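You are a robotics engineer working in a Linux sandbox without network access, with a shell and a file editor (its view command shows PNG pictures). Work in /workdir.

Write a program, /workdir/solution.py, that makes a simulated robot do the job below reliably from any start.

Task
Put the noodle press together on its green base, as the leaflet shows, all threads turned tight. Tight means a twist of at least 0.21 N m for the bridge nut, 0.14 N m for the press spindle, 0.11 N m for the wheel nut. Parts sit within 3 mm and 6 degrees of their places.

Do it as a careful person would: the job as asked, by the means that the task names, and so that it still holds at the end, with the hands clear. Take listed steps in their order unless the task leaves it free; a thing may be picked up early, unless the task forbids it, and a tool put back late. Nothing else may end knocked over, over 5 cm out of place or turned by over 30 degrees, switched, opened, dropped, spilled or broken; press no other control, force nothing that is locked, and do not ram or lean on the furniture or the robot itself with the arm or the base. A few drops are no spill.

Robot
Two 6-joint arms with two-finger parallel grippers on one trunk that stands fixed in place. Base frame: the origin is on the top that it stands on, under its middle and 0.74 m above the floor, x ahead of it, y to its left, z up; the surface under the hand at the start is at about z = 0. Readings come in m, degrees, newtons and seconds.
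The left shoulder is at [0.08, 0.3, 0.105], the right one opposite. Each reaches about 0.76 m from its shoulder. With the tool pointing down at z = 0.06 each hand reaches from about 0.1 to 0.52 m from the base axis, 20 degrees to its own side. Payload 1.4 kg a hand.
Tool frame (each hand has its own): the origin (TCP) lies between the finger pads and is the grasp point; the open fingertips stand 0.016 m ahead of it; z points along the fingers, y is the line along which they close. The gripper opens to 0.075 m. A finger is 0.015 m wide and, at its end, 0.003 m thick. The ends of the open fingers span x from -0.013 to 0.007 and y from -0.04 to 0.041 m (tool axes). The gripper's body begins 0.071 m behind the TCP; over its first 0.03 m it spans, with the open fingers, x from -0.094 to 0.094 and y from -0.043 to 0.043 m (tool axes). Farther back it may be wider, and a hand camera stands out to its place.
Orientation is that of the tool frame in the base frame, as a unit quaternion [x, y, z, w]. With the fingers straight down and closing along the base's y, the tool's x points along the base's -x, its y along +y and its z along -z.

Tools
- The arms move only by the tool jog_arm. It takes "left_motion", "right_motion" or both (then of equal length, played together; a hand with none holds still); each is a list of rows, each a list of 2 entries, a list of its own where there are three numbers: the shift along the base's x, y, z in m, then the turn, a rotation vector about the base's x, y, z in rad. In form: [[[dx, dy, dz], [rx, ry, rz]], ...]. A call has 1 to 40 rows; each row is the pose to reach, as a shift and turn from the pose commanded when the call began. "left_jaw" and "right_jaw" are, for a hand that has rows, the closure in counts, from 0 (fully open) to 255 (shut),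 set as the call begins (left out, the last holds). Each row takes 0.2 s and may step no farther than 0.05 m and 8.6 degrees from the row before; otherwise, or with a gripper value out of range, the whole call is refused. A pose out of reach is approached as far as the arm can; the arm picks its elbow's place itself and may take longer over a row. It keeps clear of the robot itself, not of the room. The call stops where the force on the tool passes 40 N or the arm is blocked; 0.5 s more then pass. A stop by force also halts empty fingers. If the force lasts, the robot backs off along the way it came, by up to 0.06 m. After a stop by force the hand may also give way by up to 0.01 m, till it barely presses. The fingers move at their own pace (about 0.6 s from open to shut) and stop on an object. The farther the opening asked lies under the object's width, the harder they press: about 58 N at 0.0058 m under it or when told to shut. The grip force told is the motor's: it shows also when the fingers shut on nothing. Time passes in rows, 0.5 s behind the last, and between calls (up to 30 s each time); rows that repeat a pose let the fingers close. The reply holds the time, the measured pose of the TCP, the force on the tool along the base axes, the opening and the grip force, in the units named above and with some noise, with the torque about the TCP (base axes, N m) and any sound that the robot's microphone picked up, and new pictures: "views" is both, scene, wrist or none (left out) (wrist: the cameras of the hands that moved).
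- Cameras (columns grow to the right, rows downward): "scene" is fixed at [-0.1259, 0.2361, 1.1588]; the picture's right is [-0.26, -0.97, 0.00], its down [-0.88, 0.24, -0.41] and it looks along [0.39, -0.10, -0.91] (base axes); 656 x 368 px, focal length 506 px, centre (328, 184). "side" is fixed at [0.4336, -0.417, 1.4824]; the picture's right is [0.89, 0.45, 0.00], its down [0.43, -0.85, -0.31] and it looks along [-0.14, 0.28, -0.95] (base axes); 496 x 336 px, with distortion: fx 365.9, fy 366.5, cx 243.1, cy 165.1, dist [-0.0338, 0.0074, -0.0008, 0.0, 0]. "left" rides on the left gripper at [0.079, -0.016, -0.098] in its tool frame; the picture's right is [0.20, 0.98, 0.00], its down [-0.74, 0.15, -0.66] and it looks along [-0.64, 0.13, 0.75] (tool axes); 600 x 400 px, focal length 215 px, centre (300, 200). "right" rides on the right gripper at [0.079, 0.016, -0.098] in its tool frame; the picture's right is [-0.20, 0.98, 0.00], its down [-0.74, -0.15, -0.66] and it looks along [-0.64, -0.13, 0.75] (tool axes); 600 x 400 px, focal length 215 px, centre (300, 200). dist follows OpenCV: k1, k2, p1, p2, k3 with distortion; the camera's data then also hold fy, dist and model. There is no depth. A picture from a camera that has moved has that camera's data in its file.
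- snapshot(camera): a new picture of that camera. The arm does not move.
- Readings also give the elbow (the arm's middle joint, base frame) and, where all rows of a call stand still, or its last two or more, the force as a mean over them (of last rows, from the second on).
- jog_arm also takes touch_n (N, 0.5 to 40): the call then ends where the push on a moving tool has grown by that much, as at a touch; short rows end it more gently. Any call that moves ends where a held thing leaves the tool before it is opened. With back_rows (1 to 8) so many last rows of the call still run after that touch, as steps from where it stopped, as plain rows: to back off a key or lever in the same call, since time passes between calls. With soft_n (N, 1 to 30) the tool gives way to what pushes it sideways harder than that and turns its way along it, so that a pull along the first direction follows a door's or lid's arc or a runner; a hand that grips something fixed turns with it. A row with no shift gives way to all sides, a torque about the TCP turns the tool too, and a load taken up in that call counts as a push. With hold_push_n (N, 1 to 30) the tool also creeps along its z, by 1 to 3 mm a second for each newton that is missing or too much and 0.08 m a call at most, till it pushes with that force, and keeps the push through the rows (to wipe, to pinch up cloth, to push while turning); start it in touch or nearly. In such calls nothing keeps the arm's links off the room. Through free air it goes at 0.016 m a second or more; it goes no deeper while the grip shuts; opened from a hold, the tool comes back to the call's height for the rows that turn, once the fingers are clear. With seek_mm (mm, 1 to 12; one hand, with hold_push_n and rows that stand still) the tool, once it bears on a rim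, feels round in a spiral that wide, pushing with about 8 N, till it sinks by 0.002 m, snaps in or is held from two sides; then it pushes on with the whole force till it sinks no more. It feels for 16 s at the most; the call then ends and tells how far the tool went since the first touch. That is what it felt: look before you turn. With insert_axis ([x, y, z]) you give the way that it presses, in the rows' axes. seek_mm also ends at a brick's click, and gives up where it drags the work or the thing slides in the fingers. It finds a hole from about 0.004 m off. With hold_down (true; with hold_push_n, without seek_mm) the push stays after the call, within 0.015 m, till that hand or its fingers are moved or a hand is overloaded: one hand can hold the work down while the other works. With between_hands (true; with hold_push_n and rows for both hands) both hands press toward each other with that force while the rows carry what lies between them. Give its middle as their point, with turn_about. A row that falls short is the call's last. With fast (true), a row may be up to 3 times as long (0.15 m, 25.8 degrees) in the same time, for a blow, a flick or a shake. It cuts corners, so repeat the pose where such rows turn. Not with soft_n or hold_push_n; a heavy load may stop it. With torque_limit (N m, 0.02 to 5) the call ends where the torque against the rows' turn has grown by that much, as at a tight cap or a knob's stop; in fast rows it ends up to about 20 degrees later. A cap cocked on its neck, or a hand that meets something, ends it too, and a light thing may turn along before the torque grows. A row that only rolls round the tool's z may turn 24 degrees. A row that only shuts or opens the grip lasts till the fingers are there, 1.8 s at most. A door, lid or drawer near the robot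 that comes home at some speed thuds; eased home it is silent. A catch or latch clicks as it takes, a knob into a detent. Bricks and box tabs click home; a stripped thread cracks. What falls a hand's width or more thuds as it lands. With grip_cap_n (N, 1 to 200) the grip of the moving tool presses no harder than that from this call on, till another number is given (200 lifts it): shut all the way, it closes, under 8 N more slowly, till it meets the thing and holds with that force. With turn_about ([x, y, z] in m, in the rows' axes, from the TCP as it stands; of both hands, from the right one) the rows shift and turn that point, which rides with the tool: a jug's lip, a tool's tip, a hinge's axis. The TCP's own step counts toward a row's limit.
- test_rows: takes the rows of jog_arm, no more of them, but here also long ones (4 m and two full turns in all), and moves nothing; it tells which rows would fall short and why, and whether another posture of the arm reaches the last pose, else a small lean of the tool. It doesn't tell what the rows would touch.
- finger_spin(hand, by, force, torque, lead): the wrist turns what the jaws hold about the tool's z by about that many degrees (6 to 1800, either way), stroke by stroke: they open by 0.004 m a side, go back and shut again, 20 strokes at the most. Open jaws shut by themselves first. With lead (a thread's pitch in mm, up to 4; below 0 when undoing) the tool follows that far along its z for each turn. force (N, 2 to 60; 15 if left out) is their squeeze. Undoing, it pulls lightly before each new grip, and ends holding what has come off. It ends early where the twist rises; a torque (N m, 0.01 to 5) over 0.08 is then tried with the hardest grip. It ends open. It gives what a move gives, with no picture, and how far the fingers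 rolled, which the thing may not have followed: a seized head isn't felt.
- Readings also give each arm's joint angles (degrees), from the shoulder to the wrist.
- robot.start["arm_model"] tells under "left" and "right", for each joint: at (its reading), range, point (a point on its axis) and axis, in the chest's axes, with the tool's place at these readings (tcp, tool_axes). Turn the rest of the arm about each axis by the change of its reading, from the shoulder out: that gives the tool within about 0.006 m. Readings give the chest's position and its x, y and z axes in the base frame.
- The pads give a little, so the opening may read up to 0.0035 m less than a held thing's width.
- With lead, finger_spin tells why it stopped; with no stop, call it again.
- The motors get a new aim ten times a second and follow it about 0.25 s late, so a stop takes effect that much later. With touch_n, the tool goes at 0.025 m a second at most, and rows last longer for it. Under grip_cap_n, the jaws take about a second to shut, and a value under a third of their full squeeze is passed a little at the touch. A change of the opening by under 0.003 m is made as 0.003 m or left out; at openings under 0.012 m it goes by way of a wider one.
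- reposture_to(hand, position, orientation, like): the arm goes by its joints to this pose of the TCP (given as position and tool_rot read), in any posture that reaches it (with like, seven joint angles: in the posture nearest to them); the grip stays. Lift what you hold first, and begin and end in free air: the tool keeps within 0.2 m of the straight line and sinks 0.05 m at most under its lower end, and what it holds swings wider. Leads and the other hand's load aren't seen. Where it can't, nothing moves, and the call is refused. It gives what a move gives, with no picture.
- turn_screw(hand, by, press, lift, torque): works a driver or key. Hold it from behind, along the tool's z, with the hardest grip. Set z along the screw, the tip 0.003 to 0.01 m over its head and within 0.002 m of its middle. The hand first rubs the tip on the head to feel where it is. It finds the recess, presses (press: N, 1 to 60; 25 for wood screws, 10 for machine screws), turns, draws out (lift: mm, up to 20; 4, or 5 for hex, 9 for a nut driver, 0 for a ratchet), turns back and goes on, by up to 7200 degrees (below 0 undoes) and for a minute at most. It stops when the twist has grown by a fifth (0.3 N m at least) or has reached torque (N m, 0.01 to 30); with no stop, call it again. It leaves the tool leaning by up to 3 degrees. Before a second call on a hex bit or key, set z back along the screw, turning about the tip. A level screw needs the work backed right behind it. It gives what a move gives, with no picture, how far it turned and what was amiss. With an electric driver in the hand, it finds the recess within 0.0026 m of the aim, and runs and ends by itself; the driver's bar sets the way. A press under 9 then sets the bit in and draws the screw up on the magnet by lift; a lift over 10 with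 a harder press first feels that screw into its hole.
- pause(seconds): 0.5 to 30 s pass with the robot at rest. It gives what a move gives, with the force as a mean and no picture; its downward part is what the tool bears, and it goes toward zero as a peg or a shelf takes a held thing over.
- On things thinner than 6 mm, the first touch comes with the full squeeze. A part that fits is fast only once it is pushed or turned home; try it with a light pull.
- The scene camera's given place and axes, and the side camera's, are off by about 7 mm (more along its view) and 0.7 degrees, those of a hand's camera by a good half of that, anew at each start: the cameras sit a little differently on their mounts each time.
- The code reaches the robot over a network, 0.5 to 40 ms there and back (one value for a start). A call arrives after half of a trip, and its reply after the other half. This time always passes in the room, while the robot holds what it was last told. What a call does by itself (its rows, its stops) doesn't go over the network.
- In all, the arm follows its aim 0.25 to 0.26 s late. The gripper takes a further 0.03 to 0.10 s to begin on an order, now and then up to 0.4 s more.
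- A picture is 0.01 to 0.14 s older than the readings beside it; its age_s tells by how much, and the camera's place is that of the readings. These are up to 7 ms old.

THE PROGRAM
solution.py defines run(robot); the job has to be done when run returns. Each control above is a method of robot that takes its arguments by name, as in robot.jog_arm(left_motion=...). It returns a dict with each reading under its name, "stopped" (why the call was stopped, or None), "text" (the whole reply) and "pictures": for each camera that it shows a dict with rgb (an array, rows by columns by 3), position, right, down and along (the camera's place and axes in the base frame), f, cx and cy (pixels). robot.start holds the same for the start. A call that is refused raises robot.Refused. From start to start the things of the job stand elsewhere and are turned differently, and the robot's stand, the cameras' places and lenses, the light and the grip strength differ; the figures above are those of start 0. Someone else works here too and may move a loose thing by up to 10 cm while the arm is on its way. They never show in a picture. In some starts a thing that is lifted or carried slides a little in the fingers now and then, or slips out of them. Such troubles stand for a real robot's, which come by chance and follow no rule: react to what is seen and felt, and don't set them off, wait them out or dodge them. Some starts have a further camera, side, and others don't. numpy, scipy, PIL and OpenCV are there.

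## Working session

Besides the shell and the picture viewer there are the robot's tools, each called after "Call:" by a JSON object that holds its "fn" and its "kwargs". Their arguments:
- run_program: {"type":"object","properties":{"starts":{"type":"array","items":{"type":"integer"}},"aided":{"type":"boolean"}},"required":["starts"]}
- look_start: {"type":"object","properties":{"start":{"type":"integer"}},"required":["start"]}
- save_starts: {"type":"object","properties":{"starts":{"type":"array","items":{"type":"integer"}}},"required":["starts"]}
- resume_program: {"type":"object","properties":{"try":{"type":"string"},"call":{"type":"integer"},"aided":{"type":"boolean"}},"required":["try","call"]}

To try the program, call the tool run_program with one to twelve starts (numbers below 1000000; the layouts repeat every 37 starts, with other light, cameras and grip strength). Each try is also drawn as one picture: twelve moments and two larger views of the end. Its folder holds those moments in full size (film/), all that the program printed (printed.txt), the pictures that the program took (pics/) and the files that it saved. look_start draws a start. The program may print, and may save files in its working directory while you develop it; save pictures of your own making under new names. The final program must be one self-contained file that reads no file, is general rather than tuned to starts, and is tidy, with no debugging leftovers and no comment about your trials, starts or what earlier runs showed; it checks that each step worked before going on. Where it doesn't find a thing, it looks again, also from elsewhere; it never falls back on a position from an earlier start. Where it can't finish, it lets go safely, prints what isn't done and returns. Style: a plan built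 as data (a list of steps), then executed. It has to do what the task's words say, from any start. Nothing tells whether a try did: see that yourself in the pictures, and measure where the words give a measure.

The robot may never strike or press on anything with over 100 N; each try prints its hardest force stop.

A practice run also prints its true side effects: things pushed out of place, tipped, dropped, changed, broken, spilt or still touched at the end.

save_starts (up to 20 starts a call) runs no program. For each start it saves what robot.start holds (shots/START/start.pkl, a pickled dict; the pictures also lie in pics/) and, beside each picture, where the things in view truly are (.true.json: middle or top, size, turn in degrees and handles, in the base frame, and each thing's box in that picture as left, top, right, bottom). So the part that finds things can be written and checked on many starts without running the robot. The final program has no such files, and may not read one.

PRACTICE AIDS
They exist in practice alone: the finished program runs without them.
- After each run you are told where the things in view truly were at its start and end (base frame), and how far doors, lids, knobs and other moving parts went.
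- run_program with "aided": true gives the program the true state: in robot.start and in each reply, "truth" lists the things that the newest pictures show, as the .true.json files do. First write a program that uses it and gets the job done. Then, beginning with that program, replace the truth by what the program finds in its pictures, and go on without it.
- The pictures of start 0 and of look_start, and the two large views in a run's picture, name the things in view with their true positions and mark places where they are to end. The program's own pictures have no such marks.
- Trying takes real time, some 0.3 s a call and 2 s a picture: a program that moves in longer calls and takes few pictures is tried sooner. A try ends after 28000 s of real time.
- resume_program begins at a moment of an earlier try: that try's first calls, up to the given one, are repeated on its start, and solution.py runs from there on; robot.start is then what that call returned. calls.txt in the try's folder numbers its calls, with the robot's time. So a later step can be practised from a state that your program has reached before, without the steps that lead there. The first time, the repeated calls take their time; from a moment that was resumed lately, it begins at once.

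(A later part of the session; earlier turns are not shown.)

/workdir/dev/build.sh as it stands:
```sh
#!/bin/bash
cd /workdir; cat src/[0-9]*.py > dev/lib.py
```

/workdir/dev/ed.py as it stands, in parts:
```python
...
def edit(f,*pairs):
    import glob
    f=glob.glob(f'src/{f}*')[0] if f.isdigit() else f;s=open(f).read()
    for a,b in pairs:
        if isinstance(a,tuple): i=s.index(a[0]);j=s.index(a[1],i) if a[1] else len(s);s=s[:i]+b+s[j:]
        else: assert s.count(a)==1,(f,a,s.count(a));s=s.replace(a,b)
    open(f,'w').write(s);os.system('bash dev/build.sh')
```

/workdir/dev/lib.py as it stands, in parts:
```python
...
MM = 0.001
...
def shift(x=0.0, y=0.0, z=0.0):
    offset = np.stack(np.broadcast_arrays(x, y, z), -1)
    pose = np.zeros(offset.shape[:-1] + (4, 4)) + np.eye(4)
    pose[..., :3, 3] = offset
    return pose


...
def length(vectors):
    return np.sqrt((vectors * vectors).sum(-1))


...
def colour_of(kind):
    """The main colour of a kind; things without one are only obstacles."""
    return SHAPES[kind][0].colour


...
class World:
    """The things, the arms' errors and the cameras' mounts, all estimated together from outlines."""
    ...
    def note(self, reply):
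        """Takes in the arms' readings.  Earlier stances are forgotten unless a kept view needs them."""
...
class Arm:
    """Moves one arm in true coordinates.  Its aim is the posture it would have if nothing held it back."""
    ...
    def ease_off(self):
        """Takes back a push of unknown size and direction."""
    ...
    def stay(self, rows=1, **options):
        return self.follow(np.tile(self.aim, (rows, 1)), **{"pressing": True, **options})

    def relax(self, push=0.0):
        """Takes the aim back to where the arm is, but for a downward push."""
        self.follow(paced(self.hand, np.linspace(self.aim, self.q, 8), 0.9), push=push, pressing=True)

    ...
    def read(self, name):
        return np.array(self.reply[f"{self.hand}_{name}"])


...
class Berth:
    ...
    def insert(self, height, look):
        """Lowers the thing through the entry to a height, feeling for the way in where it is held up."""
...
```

```bash
cd /workdir && cat src/65_berth.py; cat dev/exp.py | head -60; cat dev/ed.py; ls runs
```

```text
# ---------------------------------------------------------------- seating and screwing

class Berth:
    """An arm's work on a thing at its seat, which is entered from some height above it.

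    Where the hand has no room to go all the way, the thing may be left to slide the rest, up to a limit.
    A turning stroke is as long as there is room for, but doesn't begin with the arm stretched out.
    """

    def __init__(self, arm, thing, seat, entry, turning, slide=0.0):
        self.world, self.arm, self.thing, self.seat, self.entry = arm.world, arm, thing, seat, entry
        self.holes = np.array([(piece.x, 0, 0) for piece in SHAPES[thing.kind] if piece.colour == "hole"] or [(0, 0, 0)])
        self.yaw = self.stroke = 0.0
        yaws = yaw_of(symmetries(None, 72) if turning else symmetries(thing.kind))
        space, rests = self.space(), np.arange(0, slide + MM, 0.008)
        rates = np.array([comfort(space, self.tool(rest, yaws), entry + 0.022 - rest, turning) for rest in rests])
        if rates.max() < 0:
            raise BadGrip("it can't be set down as it is held")
        self.rest, rates = next((rest, row) for rest, row in zip(rests, rates) if row.max() > 0)
        self.yaw, free = yaws[rates.argmax()], np.roll(rates > 0, -rates.argmax())
        if turning:
            ahead, behind = free.argmin() - 1, free[::-1].argmin()
            while ahead + behind > 13 and space.joints(self.tool(entry + 0.022, ahead * 5 * DEG))[2] < 42 * DEG:
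                ahead -= 1
            self.yaw, self.stroke = self.yaw + ahead * 5 * DEG, min(ahead + behind, 27) * 5 * DEG

    def space(self):
        hand = self.arm.hand
        return Space(self.world, hand, self.arm.hold.opening, None, [self.thing], mirrored(OTHER[hand], PARK))

    @property
    def has_room(self):
        """Whether the hand can go all the way in with the thing as it is held now."""
        return self.space().ease(self.tool(np.linspace(self.rest, self.entry, 4))).min() > -0.8

    @property
    def grip(self):
        """The tool's pose in the thing's frame."""
        return inverse(self.world.local(self.thing)) if self.thing.holder else self.arm.hold.pose

    def tool(self, height, yaw=0.0):
        """The tool's pose that has the thing at this height over its seat."""
        return shift(z=height) @ self.seat() @ turn(2, self.yaw + yaw) @ self.grip

    @property
    def offset(self):
        return (self.arm.pose @ inverse(self.grip) - self.seat())[:3, 3]

    @property
    def holes_now(self):
        """Where the thing's holes are in the seat's frame, or its middle."""
        return carry(inverse(self.seat()) @ self.arm.pose @ inverse(self.grip), self.holes)

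    @property
    def heights(self):
        return self.holes_now @ self.seat()[2, :3]

    @property
    def is_astray(self):
        """Whether one of two holes is too far from its rod to feel for it."""
        return len(self.holes) > 1 and length((np.abs(self.holes_now) - np.abs(self.holes))[:, :2]).max() > 0.005

    def is_down(self, height):
        """Whether the thing has got to this height; deep in, it may stay a little higher for drooping in the fingers."""
        return self.heights.max() < height + np.clip(0.4 * (self.entry - height), 0.0035, 0.0055)

    @property
    def swung(self):
        return yaw_of(self.arm.pose @ inverse(self.tool(0)))

    def postures(self):
        """Postures that span the arm's work here."""
        heights, yaws = np.meshgrid(np.linspace(0, self.entry + 0.03, 4), np.linspace(0, -self.stroke, int(3 * self.stroke) + 1))
        return self.arm.joints(self.tool(heights.ravel(), yaws.ravel()))

    @property
    def is_guided(self):
        """Whether the thing is well on a single rod, on which it may have pivoted in the fingers."""
        return len(self.holes) == 1 and self.entry > 0.1 and self.offset[2] < self.entry - 0.006

    @property
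    def askew(self):
        """The turn that brings the hand upright."""
        return step_between(self.arm.pose, self.tool(0))[3:]

    def shove(self, up):
        """Moves the thing up or down and toward the seat's axis; one with two holes is also straightened."""
        aside = (self.arm.pose - self.tool(0))[:2, 3] if self.is_guided else self.offset[:2]
        self.arm.nudge(np.r_[-0.7 * aside, up, 0.6 * self.askew * (len(self.holes) > 1)])

    def sink(self, height, within):
        """Lowers the thing toward a height, gently; tells whether it got there."""
        for _ in range(int(max(self.offset[2] - height, 0) / 0.04) + 4):
            way = self.offset[2] - height
            if way < within:
                return True
            self.shove(-min(way - 0.005, 0.04) if way > 0.016 else -way - 0.5 * MM)
            if "leant on" in self.arm.reply["text"]:
                raise BadGrip("the arm is in the way")
            pressed = self.arm.read("force")[2] > (5.5 if len(self.holes) == 1 else 2.5)
            if pressed or (self.is_guided and length(self.askew) > 6 * DEG):
                break
        return self.offset[2] < height + within

    def straighten(self, up):
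        """Stops pressing, and brings the thing upright onto the seat's axis, so much higher."""
        self.arm.relax()
        self.arm.settle(self.tool(self.offset[2] + up), 0.9 * MM, 3)

    def feel(self):
        """Feels for the way in: round in a spiral, or by swaying the thing about the lower of its holes."""
        arm, beat = self.arm, np.linspace(0, 2 * np.pi, 25)[1:]
        if len(self.holes) == 1:
            self.straighten(0.002)
            arm.stay(hold_push_n=6, seek_mm=5, insert_axis=[0, 0, -1], pressing=False)
            arm.ease_off()
            if self.is_guided and self.offset[2] > 0.02:
                self.straighten(0)
        else:
            pivot = self.world.pose(self.thing) @ shift(*self.holes[self.heights.argmin()])
            sway = pivot @ shift(0.003 * np.sin(3 * beat)) @ turn(2, 2.5 * DEG * np.sin(beat)) @ inverse(pivot)
            arm.follow(arm.joints(sway @ arm.aimed_pose), pressing=True)

    def insert(self, height, look):
        """Lowers the thing through the entry to a height, feeling for the way in where it is held up."""
        for goal, within in ((max(self.entry - 0.008, height), 0.002), (height, 0.001)):
            for tries_left in range(2 if self.entry > 0.1 or len(self.holes) > 1 else 1, -1, -1):
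                if not self.sink(goal, within) or len(self.holes) > 1:
                    look()
                if self.is_down(goal + MM * (goal > height)):
                    break
                if self.is_astray or not tries_left:
                    raise Trouble("it doesn't go in")
                self.feel()

    def way_to(self, place):
        """How far (x, y) the thing's middle has to go to be at a place."""
        return (middle_of(self.thing.kind, place) - middle_of(self.thing.kind, self.world.pose(self.thing)))[:2]

    def centre(self, place):
        """Shifts the seated thing right onto its place, so that the play of stacked parts doesn't add up."""
        if self.thing.holder and length(self.way_to(place)) > 0.5 * MM:
            goal = shift(*np.clip(self.way_to(place), -0.002, 0.002), 0.3 * MM) @ self.arm.pose
            self.arm.relax()
            self.arm.settle(goal, 0.45 * MM, 6)

    def regrip(self):
        """Comes down on the seated thing again, and takes hold of it."""
        arm, pose = self.arm, self.world.pose(self.thing)
        spin = turn(2, yaw_of(inverse(pose) @ self.seat()) + self.yaw)
        arm.glide(pose @ spin @ self.grip)
        if arm.settle(pose @ spin @ self.grip, 0.9 * MM) < 0.002 and arm.grasp():
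            arm.attach(self.thing, spin)

    def withdraw(self):
        """Lifts the thing off again; tells whether it came free."""
        self.arm.relax()
        for _ in range(24):
            if self.heights.min() > self.entry + 0.006:
                return True
            self.shove(0.014)
            if self.arm.read("force")[2] < -9:
                break
        return False

    def swing(self, start, end, height, speed, push=0.0, **options):
        """Swings the tool about the seat's axis, once the jaws have done as told; tells whether it got round."""
        arm = self.arm
        q = arm.joints(self.tool(height, np.linspace(start, end, 40)))
        return arm.follow(np.vstack([arm.aim, paced(arm.hand, np.vstack([arm.aim, q + arm.strain(q, push)]), speed)]), **options)

    def key(self):
        """Turns the thing on the end of a hexagon till it drops over it."""
        for yaw in np.arange(4 * DEG, min(self.stroke, 80 * DEG), 4 * DEG):
            if self.offset[2] < 0.004:
                break
            self.arm.follow(self.arm.joints(self.tool(self.offset[2], -yaw))[None], push=3, pressing=True)
        self.sink(0, 0.001)

    def start_thread(self):
        """Turns the thing into its thread, and tries with a light pull that it has caught."""
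        height = self.offset[2]
        self.swing(0, -self.stroke, height, 0.7, push=4.5, pressing=True)
        pressed = self.offset[2]
        self.arm.relax(push=-3)
        if self.offset[2] > min(height + 0.004, pressed + 0.003):
            raise Trouble("the thread has not caught")

    def tighten(self, height, torque):
        """Turns the thing stroke by stroke till it bears more than the torque.

        The fingers' squeeze limits the torque.  As they would slip off in a long stroke, the
        strokes are short once the thread resists.
        """
        arm, idle, twists, turned = self.arm, [0.04], [], 0.0
        angle, squeeze = self.stroke, 30.0
        while len(twists) < 14 and turned < 20 * np.pi:
            limit = {"torque_limit": 0.05 + 0.5 * torque} if angle == self.stroke else {}
            whole = self.swing(0, -angle, height, 0.8, pressing=True, opening=0, grip_cap_n=min(squeeze, 200), **limit)
            if abs(arm.opening - arm.hold.width) > 0.004:
                raise Trouble("the fingers slipped off it")
            twist = (arm.read("torque")[2] - np.median(idle)) * whole
            if whole and twist < 0.06:
                idle.append(arm.read("torque")[2])
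                angle = self.stroke
            else:
                twists.append(twist)
                angle, squeeze = 20 * DEG, squeeze * (1.25 if twist < torque + 0.12 and not limit else 1)
            turned -= self.swung
            if sum(twist > torque + 0.05 for twist in twists) >= 2 and len(twists) >= 4:
                return
            height = max(height + self.swung / (2 * np.pi) * MM, 1.5 * MM)
            self.swing(self.swung, 0, height, 1.0, opening=arm.hold.width + 0.012)
            arm.settle(self.tool(height), 1.8 * MM, 2)
        if max(twists, default=0) < torque + 0.03:
            raise Trouble("it doesn't get tight")
from harness import *
@guarded
def whole(robot):
    trace();lib.run(Rec(robot));note('END')
def first(n):
  @guarded
  def run(robot):
    trace();del lib.PLAN[n:];lib.run(Rec(robot));note('END')
  return run
def drop(job,thing,rnd,to):
    arm=job.arms[thing.holder];w=job.world
    q1=mirrored(arm.hand,PARK);way=arm.space().way(arm.aim,arm.joints(Berth(arm,thing,to.copy,.03,False).tool(0.2)))
    q=np.vstack([paced(arm.hand,np.linspace(a,b,40),0.8) for a,b in zip(way,way[1:])]);k=min(rnd.integers(0,6),len(q)-3)
    if k>0: arm.follow(q[:k])
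    arm.held=None;at=w.pose(thing)[:3,3];arm.follow(q[k:k+3],opening=min(arm.opening+0.006,.075));w.lose(thing);note(job.robot.n,'DROPPED from',at.round(2))
def drops(table):
  @guarded
  def run(robot):
    trace();job=Job(Rec(robot));job.survey();s=int(os.getcwd().split('start')[-1]);w=job.world;rnd=np.random.default_rng(s)
    for i in table(s):
        step=PLAN[i]._replace(on='base');note('STEP',i,step.kind)
        C=[t for t in w.things if t.kind==step.kind];thing=C[rnd.integers(len(C))];job.wanted=thing;job.ruled_out=[];job.failed_grips=[];job.spent_spots=[];dropped=False
        for k in range(5):
            try:
                if not thing.holder: job.take(step,thing)
                if not dropped: dropped=True;drop(job,thing,rnd,job.seat_pose(step));job.find(thing);abs(w.pose(thing)[2,2])<.5 and rnd.random()<.5 and job.tow(thing,Chooser(w,thing).roll(w.pose(thing),job.allowed));job.take(step,thing)
                note('TAKEN');job.set_down(job.arms[thing.holder]);note('RESULT',tr(job,step.kind));break
            except job.mishaps as t: note('TROUBLE',t)
        job.leave()
    note('END')
  return run
def again(table):
  @guarded
  def run(robot):
    s=int(os.getcwd().split('start')[-1]);d,n,a,b=table[s];job=resume(robot,f'{d}_start{s}',n)
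    try:
        for step in PLAN[a:b]: job.do(step)
    except job.mishaps as t: note('Stopped',t)
    job.leave();note('END')
  return run
def clumsy(p):
  @guarded
  def run(robot):
    trace();rnd=np.random.default_rng(int(os.getcwd().split('start')[-1]));old=Arm.follow;oa=Arm.attach
    def attach(s,*a): oa(s,*a);s.doomed=rnd.random()<p
    def follow(s,q,pressing=False,push=0.0,opening=None,**o):
        if s.held and getattr(s,'doomed',0) and len(q)>12 and not pressing:
            s.doomed=False;k=min(int(14*rnd.random()**1.4),len(q)-4);thing=s.held
            if k: old(s,q[:k])
            s.held=None;at=s.world.pose(thing)[:3,3];old(s,q[k:k+3],opening=min(s.opening+0.006,.075));s.world.lose(thing);note(s.robot.n,'DROPPED from',at.round(2));raise Trouble('test drop')
        return old(s,q,pressing,push,opening,**o)
    Arm.attach=attach;Arm.follow=follow;lib.run(Rec(robot));note('END')
  return run
def jam(more):
  @guarded
  def run(robot):
    job=resume(robot,'043_start120',101);w=job.world;step=PLAN[2];w.note(robot.start)
    for a in job.arms.values(): a.aim=a.q;a.reply=robot.start
    t=min([t for t in w.things if t.kind==step.kind],key=lambda t:length(w.pose(t)[:2,3]-[.484,.016]));arm=job.arms['right'];arm.hold=HOLDS[t.kind][2]
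    w.put(t,arm.pose@inverse(arm.hold.pose),spread_of(2,2));arm.attach(t,np.eye(4));job.wanted=job.focus=t
import os;os.chdir('/workdir')
def edit(f,*pairs):
    import glob
    f=glob.glob(f'src/{f}*')[0] if f.isdigit() else f;s=open(f).read()
    for a,b in pairs:
        if isinstance(a,tuple): i=s.index(a[0]);j=s.index(a[1],i) if a[1] else len(s);s=s[:i]+b+s[j:]
        else: assert s.count(a)==1,(f,a,s.count(a));s=s.replace(a,b)
    open(f,'w').write(s);os.system('bash dev/build.sh')
003_start0
004_start0
005_start0
006_start0
006_start1
006_start10
006_start11
006_start2
006_start3
006_start4
006_start5
006_start6
006_start7
006_start8
006_start9
007_start0
007_start4
007_start5
007_start9
008_start0
009_start0
009_start4
009_start5
009_start9
010_start0
011_start0
012_start0
013_start0
014_start0
014_start1
014_start2
014_start3
015_start0
015_start1
015_start2
015_start3
016_start3
017_start3
018_start0
018_start2
018_start4
018_start5
019_start19
019_start27
019_start31
019_start34
020_start14
020_start27
020_start28
020_start34
021_start33
021_start34
022_start34
022_start71
023_start34
024_start1
024_start14
024_start19
024_start27
024_start3
024_start31
024_start33
024_start5
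025_start0
025_start2
025_start4
026_start6
026_start7
026_start8
026_start9
027_start42
027_start64
028_start10
028_start11
028_start12
028_start13
029_start101
029_start56
029_start79
030_start56
030_start79
031_start108
031_start43
031_start44
031_start45
031_start46
031_start47
031_start65
031_start93
032_start45
032_start46
032_start47
033_start48
033_start49
033_start50
033_start52
033_start53
033_start54
033_start55
033_start57
033_start58
033_start59
033_start60
033_start61
034_start37
034_start38
034_start39
034_start40
034_start41
034_start62
034_start63
034_start66
034_start67
034_start69
034_start72
034_start73
035_start39
036_start103
036_start106
036_start110
036_start51
036_start68
036_start70
036_start75
036_start76
036_start82
036_start88
036_start95
036_start98
037_start110
038_start68
039_start74
039_start77
039_start78
039_start80
039_start81
039_start83
039_start84
039_start85
039_start86
039_start87
039_start89
039_start90
040_start84
041_start86
042_start111
042_start112
042_start113
042_start114
042_start115
042_start116
042_start117
042_start118
042_start119
042_start120
043_start120
044_start120
045_start120
046_start108
046_start120
047_start113
047_start115
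047_start121
047_start122
047_start123
047_start124
047_start125
047_start126
047_start127
047_start128
048_start126
049_start113
049_start115
049_start121
049_start123
049_start127
049_start128
050_start129
050_start130
050_start131
050_start132
050_start133
050_start134
050_start135
050_start136
050_start137
050_start138
051_start129
052_start126
052_start129
052_start130
052_start131
053_start139
053_start140
053_start141
053_start142
053_start143
053_start144
053_start145
053_start146
054_start145
055_start142
056_start147
056_start157
056_start158
056_start159
056_start160
056_start161
056_start162
056_start163
056_start164
056_start165
056_start179
056_start182
057_start162
058_start162
059_start185
059_start186
059_start187
059_start188
059_start189
059_start190
059_start191
059_start192
059_start193
059_start203
059_start204
059_start205
060_start185
061_start185
062_start185
063_start185
064_start185
065_start185
066_start185
067_start185
068_start185
069_start187
```

```bash
cd /workdir && cat dev/harness.py | head -80; ls runs/068_start185 runs/067_start185; cat runs/068_start185/printed.txt | head -30; sed -n 480,500p runs/059_start185/calls.txt | cut -c1-220
```

```text
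import pickle, sys, os, time, io, traceback
import lib
from lib import *
np.set_printoptions(suppress=True,linewidth=200)
Job.wanted=None;Job.views=[]
class Rec:
    def __init__(s,robot,n=0): s.robot=robot;s.n=n;s.log=[];s.start=robot.start;s.Refused=robot.Refused;s.truth=robot.start.get('truth');s.last=robot.start
    def __getattr__(s,name):
        if name.startswith('__'): raise AttributeError(name)
        def call(**k):
            t=time.time();r=getattr(s.robot,name)(**k);s.n+=1;r['wall']=(t,time.time()-t)
            if r.get('pictures') and 'truth' in r: s.truth=r['truth']
            if 'time' in r: s.last=r
            if name=='jog_arm' and extra(r) and not r['pictures']: note(s.n,'!!',extra(r)[:200])
            with open('log.pkl','ab') as f: pickle.dump((s.n,name,k,{a:b for a,b in r.items() if a!='pictures'}),f)
            return r
        return call
class P(pickle.Pickler):
    def persistent_id(s,o): return 'robot' if isinstance(o,Rec) or (isinstance(o,type) and o.__name__=='Refused') else None
class U(pickle.Unpickler):
    robot=None
    def persistent_load(s,i): return s.robot
def dump(o,f):
    with open(f,'wb') as g: P(g).dump(o)
def undump(f,robot=None):
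    u=U(open(f,'rb'));u.robot=robot;return u.load()
def readlog(d):
    f=open(f'/workdir/runs/{d}/log.pkl','rb');o=[]
    while True:
        try:o.append(pickle.load(f))
        except EOFError: return o
def note(*a):
    with open('notes.txt','a') as f: print(*a,file=f)
def mm(v): return (np.asarray(v)*1000).round(1)
def six(s): return np.r_[s[:3]*1000,s[3:]/DEG].round(1)
def slim(v):
    import copy
    u=copy.copy(v);u.white=np.float32(v.raw.reshape(-1,3).max(0)/v.rgb.reshape(-1,3).max(0));u.rgb=u.open=None;return u
def fat(w,v):
    v.develop(v.white);v.mask_gripper(w.mount(v.camera) if v.camera in SIDE else None);return v
def dumpviews(s,views,name):
    k=s.world.kept,getattr(s,'views',[]);s.world.kept=s.views=[];dump((s,[slim(v) for v in views]),name);s.world.kept,s.views=k
def loadviews(f):
    j,V=undump(f);return j,[fat(j.world,v) for v in V]
def wrap_method(cls,name,after=None,before=None):
    old=getattr(cls,name)
    def new(s,*a,**k):
        if before: before(s,*a)
        r=old(s,*a,**k)
        if after: after(s,r,*a)
        return r
    setattr(cls,name,new)
def say(b,tag):
    arm=b.arm;r=arm.reply;h=arm.hand
    note(arm.robot.n,tag,mm(b.offset),round(b.swung/DEG),r[h+'_force'],r[h+'_torque'][2],mm(r[h+'_gripper_width']),r[h+'_finger_force'])
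def tilt(hold): return round(np.degrees(np.arccos(-hold.pose[2,2]))*-np.sign(hold.pose[2,0]+1e-9))
def trace():
    lib.print=lambda *a:note('TROUBLE',*a)
    old=Job.study
    def study(s,views):
        n=s.robot.n;dumpviews(s,views,f'look{n:04d}.pkl');f=getattr(s,'focus',None);b=f and s.world.local(f);A={t:(t.anchor,s.world.local(t)) for t in s.world.things}
        r=old(s,views);M=[(t.kind,mm((s.world.local(t)-A[t][1])[:2,3]).tolist()) for t in A if t is not f and length((s.world.local(t)-A[t][1])[:3,3])>0.006]
        note(n,'look',''.join(v.camera[0] for v in views),'sup %.2f'%r.get(f,-1),'base %.2f'%r.get(s.world.the('base'),-1),f and six(step_between(b,s.world.local(f))),'ALT' if f and A[f][0] is not f.anchor else '',*(['OTHERS',M] if M else []))
        return r
    Job.study=study
    om=lib.map_table
    def mt(w,V):
        j=Job.__new__(Job);j.world=w;dumpviews(j,V,'survey.pkl');return om(w,V)
    lib.map_table=mt
    wrap_method(Job,'survey',lambda s,r:(note('lost',[t.kind for t in s.world.things if t.lost]),save(s,'survey')))
    wrap_method(Job,'do',lambda s,r,step:(note('PLACED',step.kind,mm(middle_of(step.kind,s.world.pose(s.wanted))-middle_of(step.kind,s.place_of(step))),[t for t in tr(s,step.kind) if t[2][0]>0.01]),save(s,'done %d'%PLAN.index(step))),lambda s,step:note('STEP',PLAN.index(step),step.kind))
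    for m in ('take','fit','screw'): wrap_method(Job,m,None,lambda s,step,thing,*a:setattr(s,'focus',thing))
    wrap_method(Job,'screw',None,lambda s,*a:save(s,'screw'))
    wrap_method(Job,'find',lambda s,r,t:note(s.robot.n,'FOUND',middle_of(t.kind,s.world.pose(t)).round(3),s.world.pose(t)[:3,2].round(2),tr(s,t.kind)),lambda s,t:(note(s.robot.n,'FIND'),save(s,'find')))
    wrap_method(Job,'pick',lambda s,r,t,x:save(s,'picked %.1f'%mm(s.arms[x.hand].opening)),lambda s,t,x:note(s.robot.n,'choose',x.hand,tilt(x.hold),'' if x.goal is None else x.goal[:2,3].round(2)))
    wrap_method(Berth,'insert',lambda b,r,*a:say(b,'inserted'))
    off=lambda b,p:mm(middle_of(b.thing.kind,b.world.pose(b.thing))-middle_of(b.thing.kind,p))
    wrap_method(Berth,'centre',lambda b,r,p:note(b.arm.robot.n,'centred',b.was,off(b,p),b.arm.read('force')),lambda b,p:setattr(b,'was',off(b,p)))
    wrap_method(Berth,'key',lambda b,r:say(b,'keyed'))
    wrap_method(Berth,'start_thread',lambda b,r:say(b,'pulled'))
runs/067_start185:
calls.txt
film
film.png
printed.txt
solution.py

runs/068_start185:
calls.txt
film
film.png
printed.txt
solution.py
start [0.3583, 0.1374, 0.2124] [8.7, -4.6, 4.7] 0.0274
open [0.3571, 0.1494, 0.2009] [0.8, -0.4, 0.5] 0.0445
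up [0.353, 0.1524, 0.2174] [-2.2, -0.5, -1.9] 0.0445
up [0.3514, 0.1525, 0.2336] [-1.2, -0.1, -1.5] 0.0445
480 796.3 s jog_arm
481 797.0 s jog_arm
482 797.8 s jog_arm
483 799.1 s jog_arm
484 800.5 s jog_arm
485 801.2 s jog_arm
486 802.3 s jog_arm
487 803.8 s jog_arm
488 804.6 s jog_arm
489 805.3 s jog_arm
490 823.2 s jog_arm
491 824.0 s jog_arm
492 824.7 s jog_arm
493 830.9 s jog_arm
494 832.4 s jog_arm
495 833.7 s jog_arm
496 834.7 s jog_arm
497 836.2 s jog_arm
498 837.0 s jog_arm
499 838.7 s jog_arm
500 843.1 s jog_arm
```

```bash
cd /workdir/dev && python - <<'E'
from ed import edit
edit('50',('''        """Stops pressing, then opens the jaws."""
        self.relax()
''','''        """Stops pressing, then opens the jaws."""
        self.relax()
        if length(self.read("force")[:2]) > 5:
            self.ease_off()
'''))
edit('70',('2 * MM if colour_of(thing.kind) == "rim" else 1.1 * MM','1.5 * MM if colour_of(thing.kind) == "rim" else 1.1 * MM'))
E
cd /workdir && cat runs/068_start185/solution.py | head -30; cat > solution.py <<'E'
import sys
sys.path.insert(0,'/workdir/dev')
from lib import *
def run(robot):
    world=World();world.note(robot.start);arm=Arm(robot,world,'left')
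    show=lambda t:print(t,arm.reply['left_position'],arm.reply['left_force'],arm.reply['left_gripper_width'])
    show('start')
    old=arm.glide
    def glide(*a,**k):
        r=old(*a,**k);show('glide');return r
    arm.glide=glide
    arm.ease_off()
    arm.stay(opening=0.0445,pressing=False);show('open')
    arm.glide(shift(z=0.02)@arm.pose,0.4)
    arm.glide(shift(z=0.02)@arm.pose,0.4)
E
```

```text
def run(robot):
    def show(tag,r): print(tag,r['left_position'],r['left_force'],r['left_gripper_width'])
    show('start',robot.start)
    still=[[[0,0,0],[0,0,0]]]
    show('open',robot.jog_arm(left_motion=still,left_jaw=105))
    show('up',robot.jog_arm(left_motion=[[[0,0,z],[0,0,0]] for z in (.003,.01,.016,.02)]))
    show('up',robot.jog_arm(left_motion=[[[0,0,z],[0,0,0]] for z in (.003,.008,.013,.015)]))
```

Call:
{"fn": "resume_program", "kwargs": {"try": "059_start185", "call": 495}}

```text
start 185: the program ran to its end; ended at 841 s after 7 calls; force stops 0; side effects: none; picture: runs/070_start185/film.png
truly, at the start (base frame, m): drip pan middle [0.304, 0.275, 0.009], turned 25.0 degrees; noodle sieve middle [0.206, 0.447, 0.013], turned -155.0 degrees; barrel yoke middle [0.443, 0.292, 0.008], turned -87.0 degrees; noodle die middle [0.074, -0.165, 0.007], turned -35.0 degrees; dough barrel middle [0.33, -0.222, 0.03], turned 107.0 degrees; wooden plunger middle [0.403, -0.358, 0.04], turned -112.0 degrees; thrust pad middle [0.479, 0.019, 0.009], turned -75.0 degrees; press bridge middle [0.562, 0.441, 0.012], turned 86.0 degrees; short pillar middle [0.238, 0.049, 0.028], turned 26.0 degrees; tall pillar middle [0.404, -0.146, 0.05], turned -67.0 degrees; short pillar middle [0.192, 0.15, 0.028], turned -34.0 degrees; tall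 pillar middle [0.488, -0.184, 0.05], turned -98.0 degrees; hand wheel middle [0.453, 0.463, 0.006], turned -85.0 degrees; bridge nut middle [0.562, -0.225, 0.01], turned 114.0 degrees; bridge nut middle [0.302, -0.34, 0.01], turned -99.0 degrees; press spindle middle [0.614, -0.33, 0.013], turned -3.0 degrees
truly, at the end (base frame, m): drip pan middle [0.361, 0.051, 0.027], turned -14.0 degrees; noodle sieve middle [0.36, 0.05, 0.034], turned 136.0 degrees; barrel yoke middle [0.36, 0.05, 0.081], turned -90.0 degrees; noodle die middle [0.36, 0.051, 0.09], turned 85.0 degrees; dough barrel middle [0.36, 0.051, 0.116], turned 158.0 degrees; wooden plunger middle [0.36, 0.051, 0.126], turned -72.0 degrees; thrust pad middle [0.36, 0.05, 0.167], turned -23.0 degrees; press bridge middle [0.36, 0.05, 0.195], turned 90.0 degrees; short pillar middle [0.36, 0.132, 0.046], turned 16.0 degrees; tall pillar middle [0.36, 0.132, 0.133], turned -57.0 degrees; tall pillar middle [0.361, -0.031, 0.133], turned -68.0 degrees; hand wheel middle [0.453, 0.463, 0.006], turned -85.0 degrees; bridge nut middle [0.36, 0.132, 0.214], turned 136.0 degrees; bridge nut middle [0.302, -0.34, 0.01], turned -99.0 degrees; press spindle middle [0.614, -0.33, 0.013], turned -3.0 degrees; wheel nut middle [0.478, -0.362, 0.008], turned -80.0 degrees
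start [0.3583, 0.1374, 0.2124] [8.7, -4.6, 4.7] 0.0274
glide [0.3612, 0.1381, 0.2122] [4.3, -3.8, 0.8] 0.0274
glide [0.3651, 0.1369, 0.2111] [5.6, -3.1, -0.7] 0.0274
glide [0.3687, 0.1373, 0.2109] [4.3, -3.9, -1.2] 0.0274
glide [0.369, 0.1372, 0.2112] [1.1, -2.1, -0.7] 0.0274
open [0.3737, 0.1436, 0.2098] [-0.2, -0.6, -0.7] 0.0445
glide [0.3722, 0.1454, 0.2334] [-0.7, -1.0, -0.8] 0.0445
glide [0.3734, 0.1447, 0.2524] [-0.2, -0.1, -0.4] 0.0445
```

```bash
cd /workdir && bash dev/build.sh; python dev/lint.py; cp dev/lib.py solution.py; cp dev/lib.py dev/good071.py; cp -r src src_071; diff dev/good059.py solution.py; rm -rf runs/059_*/pics
```

```text
lines 2777 longest 140 over130 13
1655a1656,1657
>         if length(self.read("force")[:2]) > 5:
>             self.ease_off()
2675c2677
<         has_play, off_centre = not (step.turn or step.x), 2 * MM if colour_of(thing.kind) == "rim" else 1.1 * MM
---
>         has_play, off_centre = not (step.turn or step.x), 1.5 * MM if colour_of(thing.kind) == "rim" else 1.1 * MM
```

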